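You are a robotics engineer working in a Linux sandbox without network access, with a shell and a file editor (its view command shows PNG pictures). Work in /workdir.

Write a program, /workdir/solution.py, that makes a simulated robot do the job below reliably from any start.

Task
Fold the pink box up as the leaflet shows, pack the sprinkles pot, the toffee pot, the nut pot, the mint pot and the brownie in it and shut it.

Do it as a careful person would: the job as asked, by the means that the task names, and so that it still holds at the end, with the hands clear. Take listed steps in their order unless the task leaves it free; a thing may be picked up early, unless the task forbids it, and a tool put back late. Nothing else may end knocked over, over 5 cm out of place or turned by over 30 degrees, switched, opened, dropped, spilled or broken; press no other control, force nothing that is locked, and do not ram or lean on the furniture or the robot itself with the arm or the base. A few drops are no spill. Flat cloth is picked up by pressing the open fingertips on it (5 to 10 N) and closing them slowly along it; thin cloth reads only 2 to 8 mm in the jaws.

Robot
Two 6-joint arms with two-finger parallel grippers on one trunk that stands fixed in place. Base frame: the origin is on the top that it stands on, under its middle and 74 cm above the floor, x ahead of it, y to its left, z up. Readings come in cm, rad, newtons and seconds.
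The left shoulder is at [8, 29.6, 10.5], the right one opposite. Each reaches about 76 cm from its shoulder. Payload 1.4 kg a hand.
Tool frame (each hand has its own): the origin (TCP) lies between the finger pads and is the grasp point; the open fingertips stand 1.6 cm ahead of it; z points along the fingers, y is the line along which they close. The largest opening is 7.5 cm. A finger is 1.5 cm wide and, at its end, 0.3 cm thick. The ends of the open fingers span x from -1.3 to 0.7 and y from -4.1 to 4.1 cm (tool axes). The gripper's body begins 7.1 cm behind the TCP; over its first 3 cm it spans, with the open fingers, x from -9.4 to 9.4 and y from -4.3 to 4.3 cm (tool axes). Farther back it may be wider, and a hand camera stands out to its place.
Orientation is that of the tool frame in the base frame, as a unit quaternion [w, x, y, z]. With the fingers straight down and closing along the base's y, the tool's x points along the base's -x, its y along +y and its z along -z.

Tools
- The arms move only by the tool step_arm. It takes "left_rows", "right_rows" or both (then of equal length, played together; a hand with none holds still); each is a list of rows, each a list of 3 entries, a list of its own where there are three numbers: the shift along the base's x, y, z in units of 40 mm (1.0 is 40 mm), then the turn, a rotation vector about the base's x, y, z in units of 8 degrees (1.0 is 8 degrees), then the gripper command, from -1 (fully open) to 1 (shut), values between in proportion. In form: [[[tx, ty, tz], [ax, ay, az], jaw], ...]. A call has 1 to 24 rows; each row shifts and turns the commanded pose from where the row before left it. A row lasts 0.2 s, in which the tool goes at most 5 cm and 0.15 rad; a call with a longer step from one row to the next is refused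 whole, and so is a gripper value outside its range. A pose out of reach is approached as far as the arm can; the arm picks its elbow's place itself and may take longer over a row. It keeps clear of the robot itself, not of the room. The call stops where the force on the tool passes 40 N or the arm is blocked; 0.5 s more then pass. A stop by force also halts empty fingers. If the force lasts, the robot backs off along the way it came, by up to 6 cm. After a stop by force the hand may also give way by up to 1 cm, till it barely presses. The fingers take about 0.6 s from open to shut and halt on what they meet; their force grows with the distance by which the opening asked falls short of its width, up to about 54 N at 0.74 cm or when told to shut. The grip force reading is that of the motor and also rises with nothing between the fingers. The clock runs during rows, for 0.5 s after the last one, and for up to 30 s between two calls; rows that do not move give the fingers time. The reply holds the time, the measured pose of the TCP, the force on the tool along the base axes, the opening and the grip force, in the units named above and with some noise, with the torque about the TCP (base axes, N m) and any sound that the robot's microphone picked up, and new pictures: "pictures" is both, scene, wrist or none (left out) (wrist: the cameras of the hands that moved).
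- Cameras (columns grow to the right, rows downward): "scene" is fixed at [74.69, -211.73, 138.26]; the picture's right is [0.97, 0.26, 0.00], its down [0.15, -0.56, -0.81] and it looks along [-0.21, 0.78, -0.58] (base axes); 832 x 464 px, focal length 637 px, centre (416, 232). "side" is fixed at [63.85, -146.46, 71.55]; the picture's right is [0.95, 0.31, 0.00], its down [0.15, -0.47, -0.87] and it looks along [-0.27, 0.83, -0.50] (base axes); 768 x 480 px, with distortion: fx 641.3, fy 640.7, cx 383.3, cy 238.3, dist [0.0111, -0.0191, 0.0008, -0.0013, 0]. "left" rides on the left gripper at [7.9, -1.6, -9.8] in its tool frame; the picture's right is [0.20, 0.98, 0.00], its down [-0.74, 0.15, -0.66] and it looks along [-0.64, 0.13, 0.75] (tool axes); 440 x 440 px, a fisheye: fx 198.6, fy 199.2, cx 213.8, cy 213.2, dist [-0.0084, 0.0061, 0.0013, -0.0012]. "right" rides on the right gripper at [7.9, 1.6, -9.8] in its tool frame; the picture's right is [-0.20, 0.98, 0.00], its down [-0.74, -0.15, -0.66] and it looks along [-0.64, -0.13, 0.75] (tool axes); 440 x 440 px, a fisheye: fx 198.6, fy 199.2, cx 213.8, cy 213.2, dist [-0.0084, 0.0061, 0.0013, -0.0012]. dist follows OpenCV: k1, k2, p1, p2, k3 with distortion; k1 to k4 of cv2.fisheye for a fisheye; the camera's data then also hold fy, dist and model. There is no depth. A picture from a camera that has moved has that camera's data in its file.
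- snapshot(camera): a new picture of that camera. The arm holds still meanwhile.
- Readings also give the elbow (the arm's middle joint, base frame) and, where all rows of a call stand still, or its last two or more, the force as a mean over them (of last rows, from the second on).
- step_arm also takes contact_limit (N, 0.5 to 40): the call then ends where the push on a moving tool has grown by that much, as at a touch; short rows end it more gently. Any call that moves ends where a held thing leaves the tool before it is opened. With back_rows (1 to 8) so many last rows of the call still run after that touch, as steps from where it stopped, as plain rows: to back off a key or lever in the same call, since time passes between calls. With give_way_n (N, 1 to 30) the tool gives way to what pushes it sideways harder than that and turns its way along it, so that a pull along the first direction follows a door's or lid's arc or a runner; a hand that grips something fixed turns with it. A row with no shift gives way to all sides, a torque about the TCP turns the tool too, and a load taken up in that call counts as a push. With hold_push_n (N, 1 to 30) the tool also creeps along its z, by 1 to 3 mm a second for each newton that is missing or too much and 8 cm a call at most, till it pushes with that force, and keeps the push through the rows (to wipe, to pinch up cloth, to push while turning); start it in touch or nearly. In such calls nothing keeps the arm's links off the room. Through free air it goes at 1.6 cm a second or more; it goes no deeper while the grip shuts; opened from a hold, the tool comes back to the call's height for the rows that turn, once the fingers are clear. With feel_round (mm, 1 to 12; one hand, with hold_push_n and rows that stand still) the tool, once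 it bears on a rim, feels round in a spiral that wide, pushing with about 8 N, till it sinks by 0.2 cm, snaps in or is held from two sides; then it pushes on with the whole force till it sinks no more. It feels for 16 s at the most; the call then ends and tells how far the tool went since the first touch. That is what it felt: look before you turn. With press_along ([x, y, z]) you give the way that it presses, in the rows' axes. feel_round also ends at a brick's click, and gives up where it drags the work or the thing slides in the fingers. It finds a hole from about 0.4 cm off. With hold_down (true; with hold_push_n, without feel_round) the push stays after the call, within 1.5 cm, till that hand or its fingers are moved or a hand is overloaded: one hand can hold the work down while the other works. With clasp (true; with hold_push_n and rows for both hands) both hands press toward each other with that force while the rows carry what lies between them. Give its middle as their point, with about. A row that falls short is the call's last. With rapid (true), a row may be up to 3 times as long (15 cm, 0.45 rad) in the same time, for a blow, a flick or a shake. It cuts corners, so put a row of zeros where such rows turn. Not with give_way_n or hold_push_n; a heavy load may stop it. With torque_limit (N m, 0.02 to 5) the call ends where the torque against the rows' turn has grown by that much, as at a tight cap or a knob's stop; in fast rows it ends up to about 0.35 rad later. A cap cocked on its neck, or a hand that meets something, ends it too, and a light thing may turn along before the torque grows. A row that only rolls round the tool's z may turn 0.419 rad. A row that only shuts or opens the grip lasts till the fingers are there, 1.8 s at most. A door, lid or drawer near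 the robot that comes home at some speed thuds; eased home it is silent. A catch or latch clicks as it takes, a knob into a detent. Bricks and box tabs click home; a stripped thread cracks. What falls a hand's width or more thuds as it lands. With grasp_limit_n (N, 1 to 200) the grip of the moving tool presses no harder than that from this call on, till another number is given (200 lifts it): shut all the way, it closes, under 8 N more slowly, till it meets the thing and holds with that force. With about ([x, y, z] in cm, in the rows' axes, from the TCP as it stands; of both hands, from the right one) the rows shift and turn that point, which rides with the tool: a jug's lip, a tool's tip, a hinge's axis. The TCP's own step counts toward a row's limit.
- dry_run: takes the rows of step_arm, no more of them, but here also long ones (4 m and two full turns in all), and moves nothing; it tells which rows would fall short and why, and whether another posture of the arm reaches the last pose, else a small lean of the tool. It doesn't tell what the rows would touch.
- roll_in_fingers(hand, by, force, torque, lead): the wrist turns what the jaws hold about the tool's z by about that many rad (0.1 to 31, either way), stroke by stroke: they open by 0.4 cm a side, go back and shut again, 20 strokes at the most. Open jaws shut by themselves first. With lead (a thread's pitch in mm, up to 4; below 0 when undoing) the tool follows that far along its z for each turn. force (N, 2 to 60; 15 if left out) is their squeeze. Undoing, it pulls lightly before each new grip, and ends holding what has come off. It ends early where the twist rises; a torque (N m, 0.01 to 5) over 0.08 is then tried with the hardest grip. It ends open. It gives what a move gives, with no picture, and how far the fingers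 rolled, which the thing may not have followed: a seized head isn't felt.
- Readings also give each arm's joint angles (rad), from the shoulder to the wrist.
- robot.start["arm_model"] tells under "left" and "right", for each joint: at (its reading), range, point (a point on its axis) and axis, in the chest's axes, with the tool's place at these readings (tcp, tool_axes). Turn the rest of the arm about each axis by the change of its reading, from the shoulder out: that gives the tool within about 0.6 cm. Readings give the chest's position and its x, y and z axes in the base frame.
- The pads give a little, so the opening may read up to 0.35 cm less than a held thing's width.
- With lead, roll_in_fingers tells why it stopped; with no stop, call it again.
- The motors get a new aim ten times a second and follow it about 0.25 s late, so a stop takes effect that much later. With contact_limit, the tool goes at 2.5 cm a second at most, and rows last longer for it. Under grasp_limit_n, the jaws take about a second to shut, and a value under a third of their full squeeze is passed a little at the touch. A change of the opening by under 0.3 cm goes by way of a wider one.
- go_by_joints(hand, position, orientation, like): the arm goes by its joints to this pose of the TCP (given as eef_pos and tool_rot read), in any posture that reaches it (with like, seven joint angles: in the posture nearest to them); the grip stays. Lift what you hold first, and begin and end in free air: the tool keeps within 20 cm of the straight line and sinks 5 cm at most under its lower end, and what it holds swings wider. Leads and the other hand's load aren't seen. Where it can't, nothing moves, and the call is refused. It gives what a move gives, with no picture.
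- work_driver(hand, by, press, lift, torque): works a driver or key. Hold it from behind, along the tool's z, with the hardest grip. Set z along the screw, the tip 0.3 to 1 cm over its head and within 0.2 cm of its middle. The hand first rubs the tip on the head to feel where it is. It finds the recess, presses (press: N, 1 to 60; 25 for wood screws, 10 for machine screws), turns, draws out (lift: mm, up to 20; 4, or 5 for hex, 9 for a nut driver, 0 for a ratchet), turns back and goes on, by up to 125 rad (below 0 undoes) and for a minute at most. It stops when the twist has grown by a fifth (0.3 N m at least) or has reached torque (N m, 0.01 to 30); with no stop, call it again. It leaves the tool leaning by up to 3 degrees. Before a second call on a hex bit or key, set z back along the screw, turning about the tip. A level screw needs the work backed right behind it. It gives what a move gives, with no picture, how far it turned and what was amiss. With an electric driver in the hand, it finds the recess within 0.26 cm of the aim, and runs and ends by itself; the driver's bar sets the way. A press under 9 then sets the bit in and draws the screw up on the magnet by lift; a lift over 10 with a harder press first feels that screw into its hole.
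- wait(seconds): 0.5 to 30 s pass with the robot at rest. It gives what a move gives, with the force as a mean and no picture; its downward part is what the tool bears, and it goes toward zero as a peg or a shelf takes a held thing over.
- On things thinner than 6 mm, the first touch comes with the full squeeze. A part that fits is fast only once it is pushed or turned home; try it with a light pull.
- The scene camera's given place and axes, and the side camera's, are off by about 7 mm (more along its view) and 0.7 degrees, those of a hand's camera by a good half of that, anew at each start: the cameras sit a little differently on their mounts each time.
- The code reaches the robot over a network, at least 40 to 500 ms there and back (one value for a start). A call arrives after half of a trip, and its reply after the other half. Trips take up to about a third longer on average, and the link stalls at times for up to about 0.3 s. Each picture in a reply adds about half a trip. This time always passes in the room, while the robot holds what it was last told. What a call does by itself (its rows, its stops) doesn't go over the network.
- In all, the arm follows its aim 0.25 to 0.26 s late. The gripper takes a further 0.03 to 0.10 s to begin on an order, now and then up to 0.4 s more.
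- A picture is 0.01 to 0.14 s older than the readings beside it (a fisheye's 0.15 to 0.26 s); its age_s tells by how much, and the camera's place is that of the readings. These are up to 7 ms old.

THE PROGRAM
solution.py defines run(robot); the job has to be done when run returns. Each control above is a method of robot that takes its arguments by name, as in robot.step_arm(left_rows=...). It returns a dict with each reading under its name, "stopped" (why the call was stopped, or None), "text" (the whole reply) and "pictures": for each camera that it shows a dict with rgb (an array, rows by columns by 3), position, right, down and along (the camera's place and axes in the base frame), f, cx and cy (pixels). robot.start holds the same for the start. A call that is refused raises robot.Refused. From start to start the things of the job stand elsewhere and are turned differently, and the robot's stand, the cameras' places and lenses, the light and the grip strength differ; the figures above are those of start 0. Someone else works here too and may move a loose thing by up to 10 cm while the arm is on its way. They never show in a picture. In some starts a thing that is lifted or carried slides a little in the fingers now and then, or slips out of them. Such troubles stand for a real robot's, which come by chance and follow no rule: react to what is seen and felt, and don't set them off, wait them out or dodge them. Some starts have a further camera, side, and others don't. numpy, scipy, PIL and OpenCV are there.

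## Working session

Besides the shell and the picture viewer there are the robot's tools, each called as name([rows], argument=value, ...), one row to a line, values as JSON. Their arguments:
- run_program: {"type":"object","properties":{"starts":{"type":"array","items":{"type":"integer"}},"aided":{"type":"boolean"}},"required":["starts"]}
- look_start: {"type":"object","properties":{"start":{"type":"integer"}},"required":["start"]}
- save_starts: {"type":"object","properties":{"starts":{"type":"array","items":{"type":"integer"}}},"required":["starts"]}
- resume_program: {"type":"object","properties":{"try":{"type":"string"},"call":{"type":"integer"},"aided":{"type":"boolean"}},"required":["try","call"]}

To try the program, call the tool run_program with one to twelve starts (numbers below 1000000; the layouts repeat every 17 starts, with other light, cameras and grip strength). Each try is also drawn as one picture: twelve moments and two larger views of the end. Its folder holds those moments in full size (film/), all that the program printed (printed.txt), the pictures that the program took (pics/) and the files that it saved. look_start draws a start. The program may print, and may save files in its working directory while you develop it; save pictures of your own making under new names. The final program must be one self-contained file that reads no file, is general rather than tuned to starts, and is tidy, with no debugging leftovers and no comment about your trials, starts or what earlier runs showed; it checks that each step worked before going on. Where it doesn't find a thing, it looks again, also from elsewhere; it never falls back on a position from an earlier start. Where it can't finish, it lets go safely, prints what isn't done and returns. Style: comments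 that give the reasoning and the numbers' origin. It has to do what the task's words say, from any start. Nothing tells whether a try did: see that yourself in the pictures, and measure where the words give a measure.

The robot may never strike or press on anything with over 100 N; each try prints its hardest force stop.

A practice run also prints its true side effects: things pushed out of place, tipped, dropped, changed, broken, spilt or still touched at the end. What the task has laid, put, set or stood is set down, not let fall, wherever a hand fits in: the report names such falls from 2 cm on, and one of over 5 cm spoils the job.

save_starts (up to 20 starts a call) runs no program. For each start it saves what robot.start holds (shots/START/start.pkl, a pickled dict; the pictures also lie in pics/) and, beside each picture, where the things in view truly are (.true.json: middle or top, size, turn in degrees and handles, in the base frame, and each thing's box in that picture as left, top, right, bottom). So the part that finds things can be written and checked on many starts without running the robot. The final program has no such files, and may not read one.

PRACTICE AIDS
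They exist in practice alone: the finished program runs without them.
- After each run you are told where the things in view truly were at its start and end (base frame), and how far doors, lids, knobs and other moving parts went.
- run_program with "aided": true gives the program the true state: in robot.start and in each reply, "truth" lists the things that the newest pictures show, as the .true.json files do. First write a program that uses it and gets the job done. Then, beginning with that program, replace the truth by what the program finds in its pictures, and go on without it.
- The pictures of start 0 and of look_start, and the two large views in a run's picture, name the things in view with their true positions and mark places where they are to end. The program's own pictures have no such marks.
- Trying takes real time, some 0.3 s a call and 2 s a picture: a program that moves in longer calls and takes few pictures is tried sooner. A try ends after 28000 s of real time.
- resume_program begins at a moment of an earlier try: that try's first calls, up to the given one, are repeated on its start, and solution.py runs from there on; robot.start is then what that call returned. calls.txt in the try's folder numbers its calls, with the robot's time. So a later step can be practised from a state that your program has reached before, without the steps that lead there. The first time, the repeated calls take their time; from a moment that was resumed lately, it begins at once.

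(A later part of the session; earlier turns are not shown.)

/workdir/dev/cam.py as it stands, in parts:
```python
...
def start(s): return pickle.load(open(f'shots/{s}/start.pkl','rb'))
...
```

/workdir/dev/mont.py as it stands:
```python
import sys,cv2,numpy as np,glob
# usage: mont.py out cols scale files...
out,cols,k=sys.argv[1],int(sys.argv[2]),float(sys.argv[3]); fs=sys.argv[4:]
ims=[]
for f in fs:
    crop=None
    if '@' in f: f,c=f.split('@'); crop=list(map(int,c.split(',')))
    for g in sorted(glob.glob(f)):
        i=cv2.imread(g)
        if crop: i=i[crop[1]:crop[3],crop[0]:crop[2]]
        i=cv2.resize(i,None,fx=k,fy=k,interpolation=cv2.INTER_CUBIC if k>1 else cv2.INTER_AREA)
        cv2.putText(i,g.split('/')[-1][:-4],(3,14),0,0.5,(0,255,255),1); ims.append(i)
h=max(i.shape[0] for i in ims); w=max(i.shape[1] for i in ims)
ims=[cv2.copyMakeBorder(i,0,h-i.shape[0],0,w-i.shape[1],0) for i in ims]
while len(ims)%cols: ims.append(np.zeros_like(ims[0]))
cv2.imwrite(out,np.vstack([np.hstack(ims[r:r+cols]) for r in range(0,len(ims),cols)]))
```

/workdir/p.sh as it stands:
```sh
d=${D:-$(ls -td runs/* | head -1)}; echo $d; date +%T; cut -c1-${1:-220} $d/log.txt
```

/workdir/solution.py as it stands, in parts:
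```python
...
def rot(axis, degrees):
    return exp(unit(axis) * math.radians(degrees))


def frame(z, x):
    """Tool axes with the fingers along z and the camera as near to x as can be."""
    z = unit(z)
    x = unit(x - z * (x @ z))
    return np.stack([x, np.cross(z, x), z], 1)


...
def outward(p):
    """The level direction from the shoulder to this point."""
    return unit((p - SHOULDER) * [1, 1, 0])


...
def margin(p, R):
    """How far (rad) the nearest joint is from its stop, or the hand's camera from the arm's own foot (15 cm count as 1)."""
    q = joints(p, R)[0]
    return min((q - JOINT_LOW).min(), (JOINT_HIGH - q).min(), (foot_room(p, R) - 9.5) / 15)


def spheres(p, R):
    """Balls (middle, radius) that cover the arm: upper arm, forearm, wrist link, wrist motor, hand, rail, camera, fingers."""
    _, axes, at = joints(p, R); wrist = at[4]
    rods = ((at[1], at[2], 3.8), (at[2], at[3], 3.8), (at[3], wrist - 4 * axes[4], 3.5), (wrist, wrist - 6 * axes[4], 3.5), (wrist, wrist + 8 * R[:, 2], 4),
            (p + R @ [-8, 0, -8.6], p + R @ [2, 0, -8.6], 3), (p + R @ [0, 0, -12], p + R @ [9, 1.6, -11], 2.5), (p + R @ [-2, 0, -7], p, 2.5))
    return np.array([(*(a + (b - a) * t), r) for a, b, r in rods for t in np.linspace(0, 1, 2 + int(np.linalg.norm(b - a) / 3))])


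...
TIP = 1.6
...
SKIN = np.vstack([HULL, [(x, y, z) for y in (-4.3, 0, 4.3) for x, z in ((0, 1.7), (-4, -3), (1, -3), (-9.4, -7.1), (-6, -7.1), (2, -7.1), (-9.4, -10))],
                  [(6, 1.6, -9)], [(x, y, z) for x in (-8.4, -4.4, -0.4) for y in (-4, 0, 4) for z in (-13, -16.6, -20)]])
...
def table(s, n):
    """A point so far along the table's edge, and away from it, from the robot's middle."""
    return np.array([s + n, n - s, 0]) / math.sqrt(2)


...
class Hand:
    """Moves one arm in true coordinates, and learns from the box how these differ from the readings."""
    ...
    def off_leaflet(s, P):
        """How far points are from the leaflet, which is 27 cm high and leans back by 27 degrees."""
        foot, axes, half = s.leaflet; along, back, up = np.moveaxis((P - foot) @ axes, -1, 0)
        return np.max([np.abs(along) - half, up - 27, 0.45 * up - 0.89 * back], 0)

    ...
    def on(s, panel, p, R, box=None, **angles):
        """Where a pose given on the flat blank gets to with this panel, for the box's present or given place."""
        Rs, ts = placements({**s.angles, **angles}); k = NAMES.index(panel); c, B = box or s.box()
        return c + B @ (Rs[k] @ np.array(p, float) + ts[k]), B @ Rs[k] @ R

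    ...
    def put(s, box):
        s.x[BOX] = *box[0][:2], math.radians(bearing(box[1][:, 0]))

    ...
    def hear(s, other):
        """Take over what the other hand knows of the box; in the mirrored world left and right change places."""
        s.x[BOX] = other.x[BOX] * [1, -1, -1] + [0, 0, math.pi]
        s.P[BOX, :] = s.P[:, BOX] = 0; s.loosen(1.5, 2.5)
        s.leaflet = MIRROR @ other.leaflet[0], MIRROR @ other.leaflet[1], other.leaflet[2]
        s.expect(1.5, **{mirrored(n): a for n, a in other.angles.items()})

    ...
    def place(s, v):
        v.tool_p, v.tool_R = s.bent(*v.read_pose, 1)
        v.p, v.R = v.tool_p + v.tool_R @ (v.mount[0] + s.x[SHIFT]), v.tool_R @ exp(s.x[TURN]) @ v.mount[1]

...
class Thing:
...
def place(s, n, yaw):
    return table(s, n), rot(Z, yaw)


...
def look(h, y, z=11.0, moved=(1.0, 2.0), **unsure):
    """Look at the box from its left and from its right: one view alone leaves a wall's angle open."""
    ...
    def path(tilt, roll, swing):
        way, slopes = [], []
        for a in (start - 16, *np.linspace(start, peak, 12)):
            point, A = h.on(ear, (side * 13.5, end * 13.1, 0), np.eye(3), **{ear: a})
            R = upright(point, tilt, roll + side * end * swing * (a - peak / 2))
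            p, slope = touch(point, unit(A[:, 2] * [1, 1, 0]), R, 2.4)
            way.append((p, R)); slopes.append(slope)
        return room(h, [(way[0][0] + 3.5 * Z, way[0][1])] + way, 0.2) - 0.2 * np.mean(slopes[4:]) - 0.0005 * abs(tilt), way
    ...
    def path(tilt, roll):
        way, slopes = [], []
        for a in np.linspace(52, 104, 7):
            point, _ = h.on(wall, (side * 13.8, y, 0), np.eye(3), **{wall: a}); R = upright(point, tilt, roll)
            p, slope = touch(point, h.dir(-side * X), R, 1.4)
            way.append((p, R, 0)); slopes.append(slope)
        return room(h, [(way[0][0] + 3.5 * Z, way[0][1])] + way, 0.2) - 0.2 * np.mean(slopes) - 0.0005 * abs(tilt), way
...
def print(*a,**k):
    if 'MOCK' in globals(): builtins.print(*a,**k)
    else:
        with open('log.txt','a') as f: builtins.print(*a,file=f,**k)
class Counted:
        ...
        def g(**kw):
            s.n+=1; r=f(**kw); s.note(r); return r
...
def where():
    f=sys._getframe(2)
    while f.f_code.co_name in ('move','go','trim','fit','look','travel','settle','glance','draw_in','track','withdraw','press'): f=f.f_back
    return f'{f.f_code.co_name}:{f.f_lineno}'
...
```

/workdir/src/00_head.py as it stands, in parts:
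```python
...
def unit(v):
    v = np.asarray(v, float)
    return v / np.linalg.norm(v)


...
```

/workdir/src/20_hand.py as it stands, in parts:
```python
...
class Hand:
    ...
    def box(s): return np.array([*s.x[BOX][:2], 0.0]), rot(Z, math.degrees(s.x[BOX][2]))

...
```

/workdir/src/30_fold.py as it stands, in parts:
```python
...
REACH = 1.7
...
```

resume_program(try="066_start26", call=480, aided=true)

```text
start 26: the program ran to its end; ended at 1299 s after 124 calls; force stops 1, the hardest at 45 N; side effects: none; picture: runs/068_start26/film.png
truly, at the start (base frame, cm): pink box middle [27.6, -28.6, 0.2], turned 55.0 degrees; sprinkles pot middle [55.1, -45.6, 1.4], turned -38.0 degrees; pink box inside top [27.5, -28.5, 0.3], turned 55.0 degrees; toffee pot middle [20.1, 0.4, 1.4], turned -152.0 degrees; nut pot middle [35.6, -57.5, 1.4], turned 55.0 degrees; mint pot middle [42.3, -67.2, 1.4], turned -33.0 degrees; brownie middle [63.3, -55.0, 1.2], turned 154.0 degrees; black shaft seal middle [28.3, 15.6, 0.7], turned -43.0 degrees; pink box left side middle [21.1, -37.8, 0.2], turned to 0.0 degrees (shut 90.0, open 0.0); pink box left front ear middle [30.8, -44.5, 0.2], turned to -0.0 degrees (shut 90.0, open 0.0); pink box left back ear middle [11.6, -31.0, 0.2], turned to 0.0 degrees (shut 90.0, open 0.0); pink box front wall middle [37.2, -35.3, 0.2], turned to -0.0 degrees (shut 90.0, open 0.0); pink box wall top middle [39.6, -37.0, 0.2], turned to -0.0 degrees (shut 90.0, open 0.0); pink box inner wall middle [41.9, -38.6, 0.2], turned to 0.0 degrees (shut 90.0, open 0.0); pink box back wall middle [18.0, -21.8, 0.2], turned to -0.0 degrees (shut 90.0, open 0.0); pink box left lid wing middle [2.7, -23.6, 0.2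], turned to 0.0 degrees (shut 90.0, open 0.0)
truly, at the end (base frame, cm): pink box middle [49.6, -63.9, 0.2], turned 45.0 degrees; sprinkles pot middle [58.4, -41.3, 1.4], turned -32.0 degrees; pink box inside top [49.5, -63.8, 0.3], turned 45.0 degrees; toffee pot middle [23.0, 3.0, 1.4], turned 135.0 degrees; nut pot middle [65.4, -44.2, 1.4], turned 85.0 degrees; mint pot middle [64.4, -37.6, 1.4], turned 13.0 degrees; brownie middle [63.3, -55.0, 1.2], turned 154.0 degrees; pink box lid flap middle [27.2, -41.8, 7.1], turned to 64.6 degrees (shut 90.0, open 0.0); pink box lid middle [33.6, -48.1, 3.2], turned to -1.7 degrees (shut 90.0, open 0.0); pink box left lid wing middle [27.5, -54.4, 5.2], turned to 74.3 degrees (shut 90.0, open 0.0); pink box right lid wing middle [39.3, -42.4, 5.2], turned to 94.7 degrees (shut 90.0, open 0.0); pink box back wall middle [41.3, -55.8, 0.8], turned to 13.9 degrees (shut 90.0, open 0.0); pink box left back ear middle [39.3, -61.9, 2.7], turned to 90.0 degrees (shut 90.0, open 0.0); pink box right back ear middle [47.6, -53.7, 2.7], turned to 94.5 degrees (shut 90.0, open 0.0); black shaft seal middle [28.3, 15.6, 0.7], turned -43.0 degrees; pink box left side middle [43.5, -70.1, 2.7], turned to 89.2 degrees (shut 90.0, open 0.0)
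truly, parts that move: pink box left side turns from 90 (shut) to 0 (open) degrees: 0 at the start, 0 to 89.2 on the way, 89.2 at the end; pink box left front ear turns from 90 (shut) to 0 (open) degrees: -0 at the start, -0 to -0 on the way, -0 at the end; pink box left back ear turns from 90 (shut) to 0 (open) degrees: 0 at the start, 0 to 90.3 on the way, 90 at the end; pink box front wall turns from 90 (shut) to 0 (open) degrees: -0 at the start, -0 to -0 on the way, -0 at the end; pink box wall top turns from 90 (shut) to 0 (open) degrees: -0 at the start, -0 to -0 on the way, -0 at the end; pink box inner wall turns from 90 (shut) to 0 (open) degrees: 0 at the start, 0 to 0 on the way, 0 at the end; pink box back wall turns from 90 (shut) to 0 (open) degrees: -0 at the start, -0 to 17.9 on the way, 13.9 at the end; pink box left lid wing turns from 90 (shut) to 0 (open) degrees: 0 at the start, 0 to 155.8 on the way, 74.3 at the end
```

```bash
cd /workdir && sh p.sh 200 | grep -v "glance\|^plan" | grep "fit\|peek\|flatten\|FAIL\|saved" | sed 's/earB.=9. //g; s/side.=89//g; s/  */ /g; s/\. / /g' | cut -c1-170; python3 dev/mont.py m.png 3 0.9 'runs/068_start26/pics/6[0-9][0-9]_side.png@200,130,600,400'
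```

```text
#485 fit r 133/150+163/195 104/141+202/257 box[ 48.3 -63.4] 47.9 back=18~0.5 lid=0~0.7 | T: BOX[48.3,-62.8,0.2] 48 tilt0 back=18 
#493 peek BOX[48.3,-62.8,0.2] 48 tilt0 back=18 
#495 peek BOX[48.2,-62.8,0.2] 48 tilt0 back=17 flap=22 
#497 peek BOX[48.7,-61.7,2.7] 49 tilt16 back=16 flap=123 
#501 peek BOX[47.9,-61.3,0.2] 49 tilt0 back=15 flap=64 lid=-2 
#506 fit r 112/132+197/226 114/119+142/232 box[ 47.8 -62.2] 47.6 flap=68~0.5 back=15~0.5 lid=-3~0.8 | T: BOX[47.9,-61.3,0.2] 49 tilt0 back=15 flap=64 lid=-2 
#512 peek BOX[47.9,-61.3,0.2] 49 tilt0 back=15 flap=64 lid=-2 
#514 peek BOX[48.4,-60.9,3.1] 50 tilt14 back=14 flap=64 lid=-2 wingL=21 wingR=2
#517 peek BOX[48.1,-61.4,2.6] 48 tilt15 back=16 flap=64 wingL=142
#521 peek BOX[47.5,-63.2,0.2] 48 tilt0 back=15 flap=64 lid=-2 wingL=70
#526 fit r 81/105+197/274 91/125+121/177 box[ 47.6 -63.9] 47.4 wingL=72~1.1 back=15~0.5 lid=-3~0.7 | T: BOX[47.5,-63.2,0.2] 48 tilt0 back=15 flap=64 lid=-2 wingL=70
#533 peek BOX[47.5,-63.2,0.2] 48 tilt0 back=15 flap=64 lid=-2 wingL=70
#535 peek BOX[46.8,-64.2,4.3] 47 tilt19 back=14 flap=64 wingL=70 wingR=17
#538 peek BOX[49.3,-62.6,2.6] 50 tilt15 back=15 flap=64 wingL=70 wingR=142
#542 peek BOX[49.0,-63.0,0.2] 47 tilt0 back=14 flap=64 lid=-2 wingL=70 wingR=71
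#547 fit r 68/95+167/225 64/103+74/171 box[ 48.8 -63.9] 45.8 wingR=73~1.1 back=14~0.5 lid=-2~0.7 | T: BOX[49.0,-63.0,0.2] 47 tilt0 back=14 flap=64 lid=-2 wingL=70 wingR=7
=== saved c at call 547
#548r flatten:959 t=1183 box[-7.44 23.4 7.34] err[-0.19 0.41 -0.16] r[1.2 0.2 0.6] F[0 1 1.] o=7.43/7.50 g=0.1 
#549r flatten:959 t=1184 box[-7.45 23.18 2.58] err[-0.2 0.19 -0.22] r[1.1 0.2 0.5] F[-0 -0 1.] o=7.43/7.50 g=0.0 
#550r flatten:959 t=1185 box[-7.32 22.8 2.52] err[-0.26 0.01 -0.49] r[1.1 0.3 0.5] F[-1 -1 -0.] o=7.43/7.50 g=0.0 
#551r flatten:959 t=1187 box[-7.29 22.78 2.7 ] err[-0.31 -0.19 -0.59] r[0.8 0.5 0.4] F[-0 -4 -0.] o=7.43/7.50 g=0.0 
#552r flatten:959 t=1188 box[-7.23 22.92 2.82] err[-0.28 -0.26 -0.57] r[0.4 0.5 0.2] F[ 0 -2 -1.] o=7.43/7.50 g=0.0 
#553r flatten:960 t=1189 box[-7.19 23.02 2.11] err[-0.07 0.36 0.31] r[ 1.5 -0.2 0.7] F[-3 1 15.] o=7.43/7.50 g=0.0 
#554r flatten:962 t=1190 box[-6.41 22.99 2.6 ] err[-0.71 0.5 0.47] r[2.2 1 2.5] F[-3 -0 18.] o=6.71/6.80 g=0.1 
#555r flatten:962 t=1192 box[-5.7 23.04 3.01] err[-1.52 0.69 0.77] r[2.8 4 2.7] F[-2 -3 17.] o=6.09/6.10 g=0.0 
#556r flatten:962 t=1193 box[-4.9 23.03 3.2 ] err[-2.18 0.86 1.26] r[4 6.4 3.2] F[-3 1 12.] o=5.34/5.40 g=0.1 
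#557r flatten:962 t=1195 box[-4.55 23 3.02] err[-2.38 0.87 1.36] r[4.2 6.5 3.4] F[-4 1 14.] o=4.59/4.70 g=0.1 
#558r flatten:962 t=1196 box[-4.33 23 2.86] err[-2.52 0.88 1.41] r[4 7.4 3.3] F[-5 2 13.] o=3.99/4.00 g=0.0 
#559r flatten:962 t=1197 box[-4.09 23.04 2.65] err[-2.69 0.93 1.44] r[3.7 7.5 3.1] F[-6 -0 13.] o=3.17/3.20 g=0.0 
#560r flatten:962 t=1198 box[-3.99 23.01 2.46] err[-2.73 0.87 1.32] r[3.1 8.8 2.3] F[-1 -3 13.] o=2.39/2.40 g=0.2 
#561r flatten:962 t=1200 box[-4.14 23 2.31] err[-2.41 0.74 0.92] r[2.4 7.7 1.4] F[-2 -3 14.] o=1.87/1.90 g=0.1 
#562r flatten:962 t=1201 box[-4.64 23.06 2.54] err[-2.05 0.62 0.93] r[1.8 7.1 0.2] F[ 2 -2 24.] o=1.74/1.50 g=22.8 
#563 peek BOX[48.9,-62.9,2.3] 46 tilt13 back=13 flap=64 wingL=154 wingR=71
#564r flatten:964 t=1206 box[-7.11 22.58 7.74] err[-0.16 -0.6 -0.85] r[-0.5 0.8 -0.7] F[ 1 -0 -1.] o=7.54/7.50 g=0.0 
#569 fit r 65/72+95/245 53/84+171/234 box[ 48.9 -64.1] 44.8 wingL=86~3.2 back=14~0.4 | T: BOX[49.1,-63.1,0.2] 46 tilt0 back=14 flap=64 lid=-2 wingL=88 wingR=71
=== saved wingL at call 569
#570r flatten:959 t=1228 box[ 7.06 23.32 7.42] err[-0.19 0.33 -0.08] r[ 1.5 0.4 -0.4] F[-1 0 1.] o=7.54/7.50 g=0.0 
#571r flatten:959 t=1229 box[ 7.13 23.01 2.58] err[-0.13 0.03 -0.22] r[ 1.1 0.2 -0.4] F[-0 0 1.] o=7.54/7.50 g=0.1 
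#572r flatten:959 t=1230 box[ 7.29 22.87 2.41] err[-0.1 -0.09 -0.61] r[ 1.1 0.1 -0.5] F[ 0 -1 -1.] o=7.54/7.50 g=0.0 
#573r flatten:959 t=1232 box[ 7.31 22.87 2.81] err[-0.04 -0.21 -0.6 ] r[ 0.6 -0.3 -0.5] F[ 0 0 -1.] o=7.54/7.50 g=0.0 
#574r flatten:960 t=1233 box[ 7.24 22.85 1.93] err[-0.21 0.28 0.19] r[ 1.5 0.3 -0.5] F[ 2 -3 14.] o=7.48/7.50 g=0.1 
#575r flatten:962 t=1234 box[ 6.35 22.8 2.46] err[0.37 0.19 0.39] r[ 1.4 -1 -1.6] F[ 3 -2 17.] o=6.72/6.80 g=0.1 
#576r flatten:962 t=1236 box[ 5.58 22.8 2.9 ] err[1.03 0.14 0.69] r[ 1.8 -3 -2 ] F[ 2 0 14.] o=6.01/6.10 g=0.0 
#577r flatten:962 t=1237 box[ 4.75 22.76 3.11] err[1.52 0.15 1.13] r[ 2.6 -4.6 -2.6] F[ 2 -2 18.] o=5.34/5.40 g=0.0 
#578r flatten:962 t=1238 box[ 4.41 22.79 3.06] err[1.69 0.21 1.32] r[ 2.3 -6.2 -2.3] F[ 3 -1 13.] o=4.6/4.70 g=0.1 
#579r flatten:962 t=1240 box[ 4.19 22.78 2.89] err[1.83 0.21 1.36] r[ 2.4 -6.6 -2 ] F[ 2 1 14.] o=3.97/4.00 g=0.0 
#580r flatten:962 t=1242 box[ 3.96 22.79 2.68] err[1.99 0.23 1.38] r[ 2.2 -7.1 -2 ] F[ 3 -2 16.] o=3.11/3.20 g=0.1 
#581r flatten:962 t=1243 box[ 3.91 22.79 2.47] err[2.12 0.22 1.26] r[ 2.2 -8.3 -1.2] F[ 2 -2 14.] o=2.42/2.40 g=0.0 
#582r flatten:962 t=1244 box[ 4.16 22.85 2.27] err[2 0.23 0.88] r[ 1.5 -7.3 -0.8] F[ 3 -1 13.] o=1.86/1.90 g=0.0 
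#583r flatten:962 t=1246 box[ 4.34 22.86 2.14] err[1.43 0.24 0.57] r[ 1.4 -5.8 -0.1] F[ 1 2 15.] o=1.58/1.50 g=6.4 
#584 peek BOX[48.9,-62.9,2.3] 46 tilt13 back=13 flap=64 wingL=88 wingR=171
#585r flatten:964 t=1250 box[ 7.42 22.47 7.87] err[ 0.07 -0.61 -0.74] r[-0.4 -0.6 0.6] F[-0 -0 -1.] o=7.49/7.50 g=0.0 
#590 fit r 83/99+126/197 45/67+129/277 box[ 48.9 -64.2] 44.8 wingR=93~0.6 back=14~0.4 | T: BOX[49.0,-63.2,0.2] 46 tilt0 back=14 flap=64 lid=-2 wingL=88 wingR=95
=== saved wingR at call 590
#592r flatten:959 t=1278 box[ 2.31 31.25 7.13] err[-0.11 0.51 -0.42] r[1.3 0.3 0.4] F[-0 1 0.] o=7.49/7.50 g=0.0 
#593r flatten:959 t=1280 box[ 2.25 31.24 2.78] err[-0.17 0.5 -0.07] r[1.5 0.3 0.3] F[-1 7 22.] o=7.46/7.50 g=0.0 
#594r flatten:959 t=1281 box[ 2.26 31.15 2.75] err[-0.33 0.91 -0.17] r[2.7 0.6 0.6] F[-0 11 26.] o=7.41/7.50 g=0.0 
#595r flatten:959 t=1282 box[ 2.38 29.84 2.76] err[-0.36 0.01 -0.26] r[0.5 1.1 0.3] F[-2 4 17.] o=7.42/7.50 g=0.1 
#596r flatten:959 t=1283 box[ 2.35 29.87 2.77] err[-0.43 -0.86 -0.34] r[-1.7 1.3 -0 ] F[-0 4 18.] o=7.49/7.50 g=0.0 
#597r flatten:960 t=1285 box[ 1.45 29.7 2.13] err[0 0 0.] r[0 0 0.] F[-1 5 17.] o=7.5/7.50 g=0.1 stopped in row 2 (right hand): the force on the tool passed its limit at 
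FAILED flatten ('flap', ((0, 0), (3, 0), (-3, 0))) stopped in row 2 (right hand): the force on the tool passed its limit at 45 N (the readings are from
#598 peek BOX[49.7,-63.8,2.3] 46 tilt14 back=14 flap=64 wingL=75 wingR=95
#604 fit r 66/80+110/181 42/60+125/264 box[ 49.7 -64.6] 44.7 flap=70~0.7 back=14~0.4 | T: BOX[49.6,-63.9,0.2] 45 tilt0 back=14 flap=65 lid=-2 wingL=74 wingR=95
=== saved flap at call 604
```

View /workdir/m.png

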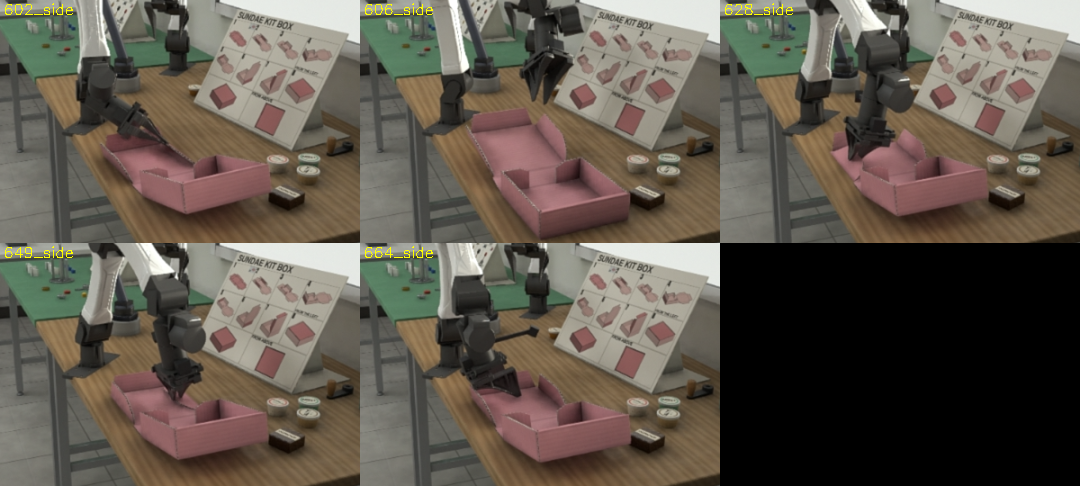

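```bash
cd /workdir
cat > dev/s_close.py <<'E'
import sys; sys.path.insert(0,'dev'); sys.path.insert(0,'.')
import numpy as np, cam, solution as S, itertools
from solution import *
class R0: start=cam.start(9)
h=Hand(R0,'right'); g=Hand(R0,'left'); h.other,g.other=g,h
LEAF=[(42.2,17.2,-37),(26.3,21.4,-39),(33.8,21.4,-49)]
def off_mast(P): return np.hypot(P[...,0],P[...,1])-np.where(P[...,2]<6,5,3)
SHUT=np.array([(x, side * (0.3 + 0.2 * d), 1.6 - d) for d in np.arange(0, 8.6, 0.5) for x in (-0.7 - 0.65 * d, 0.7 + 0.08 * d) for side in (-1, 1)])
BOD=np.vstack([SKIN[SKIN[:,2]<-5],[(x,y,-7.1) for x in np.arange(-9,2,1.5) for y in (-4.3,4.3)]])
def under(g,up,reach,pitch,swing,roll,x):
    lid=max(min(10,(up-18)/3),up-90)
    point,A=g.on('lid',(x,14.28+reach,0),np.eye(3),back=up-lid,lid=lid)
    ahead=rot(Z,swing)@outward(point)
    R=frame(math.cos(math.radians(pitch))*ahead-math.sin(math.radians(pitch))*Z,-Z)@rot(Z,roll)
    rim=(SHUT-TIP*Z)@R.T@A; ok=(rim[:,1]+reach<17.3)&(np.abs(rim[:,0]+x)<8.3)
    i=np.argmax(np.where(ok,rim[:,2],-99)); near=rim[i,2]
    p=point-near*A[:,2]-TIP*R[:,2]
    b=(p+BOD@R.T-point)@A+[x,reach,0]
    lidroom=np.max([-b[:,2],b[:,1]-18.5,np.abs(b[:,0])-8.5],0).min()
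    sp=spheres(p,R)
    return p,R,dict(j=margin(p,R)*10,tab=min((p+np.vstack([BOD,SHUT])@R.T)[:,2].min(),(sp[8:,2]-sp[8:,3]).min()+2.5),lid=lidroom,mast=(off_mast(sp[:,:3])-sp[:,3]).min(),leaf=min(g.off_leaflet(p+BOD@R.T).min(),(g.off_leaflet(sp[:,:3])-sp[:,3]).min()+1)),1.6-SHUT[i,2]
if __name__=='__main__':
  for lf in LEAF[:2]:
   for close in ((44,-2,40),(44,-3,32),(46,-3,40)):
    h.leaflet=table(*lf[:2]),rot(Z,lf[2]),21.3; h.put(place(*close)); g.hear(h); print(lf,close)
    for up,reach in ((12,14.8),(30,14),(50,13),(70,11),(90,9),(120,8),(150,9),(180,10)):
        res=[]
        for pitch,swing,roll,x in itertools.product((20,30,40,50),(-20,0,20),(-90,90),(-4,0)):
            p,R,d,dep=under(g,up,reach,pitch,swing,roll,x); res.append((round(min(min(d.values()),3),1),pitch,swing,roll,x,min(d,key=d.get),dep))
        res.sort(key=lambda r:-r[0]); print('  ',up,' '.join(f'{r[0]}:{r[1]},{r[2]},{r[3]},{r[4]}{r[5][0]}' for r in res[:7]))
E
python3 dev/s_close.py
```

```text
(no output)
```

```bash
cd /workdir && rm -f log.txt; sed -i 's/^class R0/from builtins import print\nclass R0/' dev/s_close.py; python3 dev/s_close.py
```

```text
(42.2, 17.2, -37) (44, -2, 40)
   12 1.2:20,20,90,-4t 0.5:30,20,-90,-4l 0.5:30,20,90,-4l -0.0:50,-20,90,-4l -0.1:20,20,-90,-4m -0.4:40,20,-90,-4l -0.4:40,20,90,-4l
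   30 2.0:40,-20,90,-4m 1.8:20,20,-90,-4l 1.7:50,-20,90,-4l 1.5:30,20,-90,-4l 1.4:40,-20,90,0m 1.3:30,20,90,-4l 1.1:40,20,-90,-4l
   50 3:20,-20,90,-4j 3:20,-20,90,0l 2.8:20,0,-90,-4m 2.8:30,-20,90,-4j 2.7:20,0,90,-4l 2.7:30,0,90,-4l 2.5:40,0,90,-4l
   70 3:20,-20,90,-4j 3:20,-20,90,0l 3:20,0,-90,-4l 3.0:20,0,-90,0l 2.5:30,-20,90,-4l 2.4:20,0,90,-4l 2.2:40,-20,-90,-4l
   90 3:20,-20,-90,-4m 3:20,-20,90,-4j 3:20,-20,90,0j 3:20,0,-90,-4l 3:20,0,-90,0m 3:20,0,90,-4l 3:20,20,-90,-4j
   120 3:20,-20,-90,-4m 3:20,-20,90,-4j 3:20,-20,90,0j 3:20,0,-90,-4j 3:20,0,-90,0j 3:20,0,90,-4l 3:20,0,90,0l
   150 3:20,-20,-90,-4l 3:20,-20,-90,0m 3:20,-20,90,-4j 3:20,-20,90,0j 3:20,0,-90,-4l 3:20,0,-90,0l 3:20,0,90,-4l
   180 3:50,0,-90,-4l 3:50,0,90,-4l 2.5:40,-20,-90,-4l 2.5:40,-20,-90,0l 2.5:40,-20,90,-4j 2.5:40,-20,90,0j 2.5:40,0,-90,-4l
(42.2, 17.2, -37) (44, -3, 32)
   12 1.3:20,20,-90,-4j 1.3:20,20,90,-4l 1.3:40,-20,90,-4m 1.2:30,20,-90,-4l 1.1:40,0,-90,-4m 1.0:30,20,90,-4l 0.8:30,0,-90,-4m
   30 2.8:40,0,-90,-4l 2.5:30,-20,90,-4m 2.4:30,0,-90,-4m 2.4:40,-20,90,-4j 2.2:20,0,-90,-4m 2.2:40,-20,90,0m 2.1:50,-20,90,0j
   50 3:20,-20,90,-4j 3:20,-20,90,0j 2.8:30,-20,90,-4j 2.8:30,-20,90,0j 2.8:50,0,-90,-4l 2.7:40,0,90,-4l 2.5:20,0,-90,-4l
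   70 3:20,-20,90,-4j 3:20,-20,90,0j 3:20,0,-90,-4l 3:20,0,-90,0l 3.0:20,0,90,-4l 2.4:30,-20,90,0l 2.3:20,20,-90,-4l
   90 3:20,-20,-90,-4m 3:20,-20,90,-4j 3:20,-20,90,0j 3:20,0,-90,-4l 3:20,0,-90,0m 3:20,0,90,-4l 3:20,0,90,0l
   120 3:20,-20,-90,-4m 3:20,-20,90,-4j 3:20,-20,90,0j 3:20,0,-90,-4j 3:20,0,-90,0j 3:20,0,90,-4l 3:20,0,90,0j
   150 3:20,-20,-90,-4l 3:20,-20,-90,0l 3:20,-20,90,-4j 3:20,-20,90,0j 3:20,0,-90,-4l 3:20,0,-90,0l 3:20,0,90,-4l
   180 2.5:40,-20,-90,-4l 2.5:40,-20,90,-4j 2.5:40,-20,90,0j 2.5:40,0,-90,-4l 2.5:40,0,-90,0l 2.5:40,0,90,-4l 2.5:40,0,90,0l
(42.2, 17.2, -37) (46, -3, 40)
   12 1.4:40,-20,90,-4l 1.0:20,20,90,-4l 0.5:30,20,-90,-4l 0.5:30,20,90,-4l 0.4:40,-20,90,0l 0.4:40,0,-90,-4m 0.3:30,-20,90,-4m
   30 2.8:30,-20,90,-4j 2.4:30,-20,90,0m 2.3:40,-20,90,-4j 2.1:20,-20,90,-4m 1.8:20,-20,90,0m 1.8:40,-20,90,0l 1.7:20,0,-90,-4m
   50 3:20,-20,90,-4j 3:20,-20,90,0l 3:20,0,-90,-4l 2.8:30,-20,90,-4j 2.7:20,0,90,-4l 2.7:30,0,90,-4l 2.5:40,0,90,-4l
   70 3:20,-20,90,-4j 3:20,-20,90,0l 3:20,0,-90,-4l 3.0:20,0,-90,0l 2.5:30,-20,90,-4l 2.4:20,0,90,-4l 2.2:40,-20,-90,-4l
   90 3:20,-20,-90,-4m 3:20,-20,90,-4j 3:20,-20,90,0j 3:20,0,-90,-4j 3:20,0,-90,0m 3:20,0,90,-4l 3:20,20,-90,-4j
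   120 3:20,-20,-90,-4m 3:20,-20,-90,0m 3:20,-20,90,-4j 3:20,-20,90,0j 3:20,0,-90,-4j 3:20,0,-90,0j 3:20,0,90,-4l
   150 3:20,-20,-90,-4l 3:20,-20,-90,0l 3:20,-20,90,-4j 3:20,-20,90,0j 3:20,0,-90,-4l 3:20,0,-90,0l 3:20,0,90,-4l
   180 2.5:40,-20,90,-4j 2.5:40,-20,90,0j 2.5:40,0,-90,-4l 2.5:40,0,-90,0l 2.5:40,0,90,-4l 2.5:40,0,90,0l 2.5:40,20,-90,-4j
(26.3, 21.4, -39) (44, -2, 40)
   12 0.5:30,20,-90,-4l -0.0:50,-20,90,-4l -0.1:20,20,-90,-4m -0.4:40,20,-90,-4l -0.4:40,20,90,-4l -0.5:40,-20,90,-4m -0.7:50,0,-90,-4m
   30 2.0:40,-20,90,-4m 1.8:20,20,-90,-4l 1.7:50,-20,90,-4l 1.5:30,20,-90,-4l 1.4:40,-20,90,0m 1.2:30,20,90,-4l 1.1:40,20,-90,-4l
   50 3:20,-20,90,-4j 3:20,-20,90,0l 2.8:20,0,-90,-4m 2.8:30,-20,90,-4j 2.7:20,0,90,-4l 2.7:30,0,90,-4l 2.5:40,0,90,-4l
   70 3:20,-20,90,-4j 3:20,-20,90,0l 3:20,0,-90,-4l 3.0:20,0,-90,0l 2.5:30,-20,90,-4l 2.4:20,0,90,-4l 2.2:40,-20,-90,-4l
   90 3:20,-20,-90,-4m 3:20,-20,90,-4j 3:20,-20,90,0j 3:20,0,-90,-4j 3:20,0,-90,0m 3:20,0,90,-4l 3:20,20,-90,-4j
   120 3:20,-20,-90,-4m 3:20,-20,90,-4j 3:20,-20,90,0j 3:20,0,-90,-4j 3:20,0,-90,0j 3:20,0,90,-4j 3:20,0,90,0l
   150 3:20,-20,-90,-4l 3:20,-20,-90,0m 3:20,-20,90,-4j 3:20,-20,90,0j 3:20,0,-90,-4l 3:20,0,-90,0l 3:20,0,90,-4l
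   180 3:50,0,-90,-4l 3:50,0,90,-4l 2.5:40,-20,-90,-4l 2.5:40,-20,-90,0l 2.5:40,-20,90,-4j 2.5:40,-20,90,0j 2.5:40,0,-90,-4l
(26.3, 21.4, -39) (44, -3, 32)
   12 1.3:40,-20,90,-4m 1.1:40,0,-90,-4m 0.7:30,20,-90,0l 0.5:30,0,-90,-4l 0.4:50,-20,90,0l 0.3:50,-20,90,-4l 0.2:40,0,90,-4m
   30 2.8:40,0,-90,-4l 2.5:30,-20,90,-4m 2.4:30,0,-90,-4m 2.4:40,-20,90,-4j 2.2:20,0,-90,-4m 2.2:40,-20,90,0m 2.1:30,20,-90,-4l
   50 3:20,-20,90,-4j 3:20,-20,90,0j 3:20,0,-90,-4l 3:20,0,90,-4l 3:30,0,90,-4l 2.9:30,0,-90,-4l 2.8:20,20,-90,-4l
   70 3:20,-20,90,-4j 3:20,-20,90,0j 3:20,0,-90,-4l 3:20,0,-90,0l 3.0:20,0,90,-4l 2.5:20,20,-90,-4l 2.4:30,-20,90,0l
   90 3:20,-20,-90,-4m 3:20,-20,90,-4j 3:20,-20,90,0j 3:20,0,-90,-4j 3:20,0,-90,0m 3:20,0,90,-4j 3:20,0,90,0l
   120 3:20,-20,-90,-4m 3:20,-20,90,-4j 3:20,-20,90,0j 3:20,0,-90,-4j 3:20,0,-90,0j 3:20,0,90,-4j 3:20,0,90,0j
   150 3:20,-20,-90,-4l 3:20,-20,-90,0l 3:20,-20,90,-4j 3:20,-20,90,0j 3:20,0,-90,-4l 3:20,0,-90,0l 3:20,0,90,-4l
   180 2.5:40,-20,-90,-4l 2.5:40,-20,90,-4j 2.5:40,-20,90,0j 2.5:40,0,-90,-4l 2.5:40,0,-90,0l 2.5:40,0,90,-4l 2.5:40,0,90,0l
(26.3, 21.4, -39) (46, -3, 40)
   12 1.4:40,-20,90,-4l 0.5:30,20,-90,-4l 0.4:40,-20,90,0l 0.4:40,0,-90,-4m 0.3:30,-20,90,-4m 0.1:20,20,-90,-4m -0.0:30,-20,90,0m
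   30 2.8:30,-20,90,-4j 2.4:30,-20,90,0m 2.3:40,-20,90,-4j 2.1:20,-20,90,-4m 1.8:20,-20,90,0m 1.8:20,20,-90,-4l 1.8:40,-20,90,0l
   50 3:20,-20,90,-4j 3:20,-20,90,0l 3:20,0,-90,-4m 2.8:30,-20,90,-4j 2.7:20,0,90,-4l 2.7:30,0,90,-4l 2.5:40,0,90,-4l
   70 3:20,-20,90,-4j 3:20,-20,90,0l 3:20,0,-90,-4l 3.0:20,0,-90,0l 2.5:30,-20,90,-4l 2.4:20,0,90,-4l 2.2:40,-20,-90,-4l
   90 3:20,-20,-90,-4m 3:20,-20,90,-4j 3:20,-20,90,0j 3:20,0,-90,-4j 3:20,0,-90,0m 3:20,0,90,-4l 3:20,20,-90,-4j
   120 3:20,-20,-90,-4m 3:20,-20,-90,0m 3:20,-20,90,-4j 3:20,-20,90,0j 3:20,0,-90,-4j 3:20,0,-90,0j 3:20,0,90,-4j
   150 3:20,-20,-90,-4l 3:20,-20,-90,0l 3:20,-20,90,-4j 3:20,-20,90,0j 3:20,0,-90,-4l 3:20,0,-90,0l 3:20,0,90,-4l
   180 2.5:40,-20,90,-4j 2.5:40,-20,90,0j 2.5:40,0,-90,-4l 2.5:40,0,-90,0l 2.5:40,0,90,-4l 2.5:40,0,90,0l 2.5:40,20,-90,-4j
```

```bash
cd /workdir && cat > dev/s_close2.py <<'E'
import sys; sys.path.insert(0,'dev')
from s_close import *
LEAF=[(42.2,17.2,-37),(26.3,21.4,-39),(33.8,21.4,-49),(34.5,22.8,-47)]
for close in ((46,-3,40),(48,-3,40),(48,-3,33),(48,0,40),(48,0,46),(46,-3,33),(48,-5,30),(50,-2,38)):
    h.put(place(*close)); res=[]; end=[]
    for pitch,swing,roll,x in itertools.product((25,32,39,46),(-30,-20,-10,0,15),(-90,75,90,105),(-6,-4,-1)):
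        r=(9,)
        for lf in LEAF[:3]:
            h.leaflet=table(*lf[:2]),rot(Z,lf[2]),21.3; g.hear(h)
            for up,reach in ((12,14.8),(28,14.3)):
                p,R,d,dep=under(g,up,reach,pitch,swing,roll,x); d['tab']+=1; r=min(r,(round(min(d.values()),1),min(d,key=d.get)))
                if up==12:
                    sp=spheres(p-4*R[:,2],R); r=min(r,(round((off_mast(sp[:,:3])-sp[:,3]).min()+1,1),'M'),(round(margin(p-4*R[:,2],R)*10+1,1),'J'))
            if r[0]<0.5: break
        res.append((r[0],pitch,swing,roll,x,r[1]))
    res.sort(key=lambda r:-r[0]); print(close,' '.join(f'{r[0]}:{r[1]},{r[2]},{r[3]},{r[4]}{r[5][:2]}' for r in res[:6]))
    print('     end',[ (pitch,a,{k:round(float(v),1) for k,v in under(g,171,a,pitch,-10,90,-4)[2].items() if k in('j','lid')}) for pitch in (30,38) for a in (7,9)])
E
python3 dev/s_close2.py
```

```text
(46, -3, 40) 1.7:32,15,-90,-6le 1.3:25,15,-90,-6le 1.2:39,15,-90,-6li 1.1:25,15,-90,-4li 1.1:39,0,105,-6M 0.9:39,15,90,-6le
     end [(30, 7, {'j': 4.2, 'lid': 2.3}), (30, 9, {'j': 4.2, 'lid': 2.3}), (38, 7, {'j': 4.0, 'lid': 3.5}), (38, 9, {'j': 4.0, 'lid': 3.5})]
(48, -3, 40) 1.9:39,-20,90,-6M 1.6:32,0,-90,-6M 1.6:39,-30,75,-6M 1.5:39,-20,90,-4M 1.5:39,-10,105,-6j 1.4:25,0,-90,-6M
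     end [(30, 7, {'j': 4.2, 'lid': 2.3}), (30, 9, {'j': 4.2, 'lid': 2.3}), (38, 7, {'j': 4.0, 'lid': 3.5}), (38, 9, {'j': 4.0, 'lid': 3.5})]
(48, -3, 33) 2.4:32,-20,90,-6le 2.0:32,-30,75,-6li 1.9:39,-20,75,-6li 1.9:39,-20,90,-4li 1.9:39,-20,90,-1M 1.8:25,-30,75,-6M
     end [(30, 7, {'j': 4.2, 'lid': 2.4}), (30, 9, {'j': 4.2, 'lid': 2.4}), (38, 7, {'j': 4.0, 'lid': 3.6}), (38, 9, {'j': 4.0, 'lid': 3.6})]
(48, 0, 40) 2.1:39,-20,90,-6li 1.9:39,-20,90,-4M 1.8:39,-30,75,-6li 1.6:32,0,-90,-4le 1.6:39,-30,75,-4M 1.6:39,-10,90,-6li
     end [(30, 7, {'j': 4.2, 'lid': 2.3}), (30, 9, {'j': 4.2, 'lid': 2.3}), (38, 7, {'j': 4.0, 'lid': 3.6}), (38, 9, {'j': 4.0, 'lid': 3.6})]
(48, 0, 46) 1.4:39,-10,105,-6li 1.3:32,0,105,-6le 1.1:32,0,-90,-6M 1.1:39,-20,90,-6M 1.1:39,0,105,-6li 1.0:25,0,-90,-6M
     end [(30, 7, {'j': 4.2, 'lid': 2.2}), (30, 9, {'j': 4.2, 'lid': 2.2}), (38, 7, {'j': 4.0, 'lid': 3.5}), (38, 9, {'j': 4.0, 'lid': 3.5})]
(46, -3, 33) 1.8:39,-20,90,-6M 1.5:39,-10,90,-6M 1.5:39,-10,105,-4j 1.4:39,-10,105,-6le 1.4:39,0,-90,-4li 1.3:25,15,-90,-1le
     end [(30, 7, {'j': 4.2, 'lid': 2.4}), (30, 9, {'j': 4.2, 'lid': 2.4}), (38, 7, {'j': 4.0, 'lid': 3.6}), (38, 9, {'j': 4.0, 'lid': 3.6})]
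(48, -5, 30) 2.5:32,-20,90,-6li 2.3:32,-20,90,-4M 2.2:25,-20,90,-6M 2.1:32,0,-90,-4le 2.0:25,-30,75,-6li 2.0:32,-30,75,-4li
     end [(30, 7, {'j': 4.2, 'lid': 2.4}), (30, 9, {'j': 4.2, 'lid': 2.4}), (38, 7, {'j': 4.0, 'lid': 3.6}), (38, 9, {'j': 4.0, 'lid': 3.6})]
(50, -2, 38) 2.7:32,-20,90,-6j 2.7:32,-20,90,-4j 2.6:32,-30,75,-4li 2.5:25,-30,75,-6M 2.5:25,-20,90,-6M 2.5:32,-30,75,-6li
     end [(30, 7, {'j': 4.2, 'lid': 2.3}), (30, 9, {'j': 4.2, 'lid': 2.3}), (38, 7, {'j': 4.0, 'lid': 3.6}), (38, 9, {'j': 4.0, 'lid': 3.6})]
```

```bash
cd /workdir && cat > dev/s_close3.py <<'E'
import sys; sys.path.insert(0,'dev')
from s_close import *
h.leaflet=table(42.2,17.2),rot(Z,-37),21.3
for close in ((49.5,-2,37),(48,-3,34)):
  h.put(place(*close)); print(close)
  for lean,pitch in itertools.product((24,28,32),(22,28,35)):
    gap=0.5
    Rb=rot(X,lean)@rot(-Y,pitch)@frame(-Z,-X); tip=np.array([0,-8.8,5.45]); a=rot(X,lean)@Y
    pb=tip+(gap/2+0.25)*a+0.4*math.sin(math.radians(pitch))*Z-REACH*Rb[:,2]
    P=pb+BOD@Rb.T; P=P[np.abs(P[:,0])<8.5]; rb=np.hypot(P[:,1]-9.15,P[:,2]-5.28).min()
    F=pb+(SHUT+np.sign(SHUT*Y)*gap/2)@Rb.T; out=[]
    for fl in (72,80):
        al,pe=17.32+4.2*math.cos(math.radians(fl))+.15,4.2*math.sin(math.radians(fl)); Rr=math.hypot(al,pe)
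        ins=np.hypot(F[:,1]-9.15,F[:,2]-5.28)<Rr; k=np.argmax(np.where(ins,F[:,2],0)); phi=math.degrees(math.asin((F[k,2]-5.28)/Rr)+math.atan2(pe,al))
        n=Rb@unit([0,1,0.2]); n=Rb@unit([0,np.sign(Rb[1,1]),0.2]); el=math.degrees(math.atan2(n[2],n[1]))
        out.append((fl,round(Rr,1),round(phi),round(fl-phi-el)))
    c,B=h.box(); print('  ',lean,pitch,'body R',round(rb,1),out,'margin',round(margin(c+B@pb,B@Rb),2),round(margin(c+B@pb+3*Z,B@Rb),2),'end',F[:4][F[:4,1].argmax()].round(2))
E
python3 dev/s_close3.py
```

```text
(49.5, -2, 37)
   24 22 body R 18.9 [(72, 19.2, 30, 28), (80, 18.7, 29, 38)] margin 0.05 -0.07 end [-0.69 -7.77  5.87]
   24 28 body R 18.4 [(72, 19.2, 32, 26), (80, 18.7, 29, 37)] margin 0.1 -0.01 end [-0.67 -7.74  5.85]
   24 35 body R 17.9 [(72, 19.2, 33, 24), (80, 18.7, 30, 35)] margin 0.17 0.05 end [-0.63 -7.71  5.81]
   28 22 body R 19.5 [(72, 19.2, 29, 26), (80, 18.7, 27, 35)] margin -0.05 -0.17 end [-0.69 -7.79  5.94]
   28 28 body R 19.0 [(72, 19.2, 29, 25), (80, 18.7, 28, 34)] margin 0.01 -0.11 end [-0.67 -7.76  5.92]
   28 35 body R 18.4 [(72, 19.2, 30, 23), (80, 18.7, 28, 33)] margin 0.07 -0.04 end [-0.63 -7.72  5.89]
   32 22 body R 20.0 [(72, 19.2, 27, 23), (80, 18.7, 24, 34)] margin -0.15 -0.27 end [-0.69 -7.82  6.01]
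   32 28 body R 19.5 [(72, 19.2, 27, 23), (80, 18.7, 25, 33)] margin -0.09 -0.21 end [-0.67 -7.78  5.99]
   32 35 body R 18.9 [(72, 19.2, 28, 21), (80, 18.7, 27, 31)] margin -0.02 -0.13 end [-0.63 -7.74  5.96]
(48, -3, 34)
   24 22 body R 18.9 [(72, 19.2, 30, 28), (80, 18.7, 29, 38)] margin 0.11 -0.01 end [-0.69 -7.77  5.87]
   24 28 body R 18.4 [(72, 19.2, 32, 26), (80, 18.7, 29, 37)] margin 0.16 0.05 end [-0.67 -7.74  5.85]
   24 35 body R 17.9 [(72, 19.2, 33, 24), (80, 18.7, 30, 35)] margin 0.22 0.11 end [-0.63 -7.71  5.81]
   28 22 body R 19.5 [(72, 19.2, 29, 26), (80, 18.7, 27, 35)] margin 0.02 -0.09 end [-0.69 -7.79  5.94]
   28 28 body R 19.0 [(72, 19.2, 29, 25), (80, 18.7, 28, 34)] margin 0.07 -0.04 end [-0.67 -7.76  5.92]
   28 35 body R 18.4 [(72, 19.2, 30, 23), (80, 18.7, 28, 33)] margin 0.14 0.02 end [-0.63 -7.72  5.89]
   32 22 body R 20.0 [(72, 19.2, 27, 23), (80, 18.7, 24, 34)] margin -0.07 -0.18 end [-0.69 -7.82  6.01]
   32 28 body R 19.5 [(72, 19.2, 27, 23), (80, 18.7, 25, 33)] margin -0.01 -0.13 end [-0.67 -7.78  5.99]
   32 35 body R 18.9 [(72, 19.2, 28, 21), (80, 18.7, 27, 31)] margin 0.05 -0.06 end [-0.63 -7.74  5.96]
```

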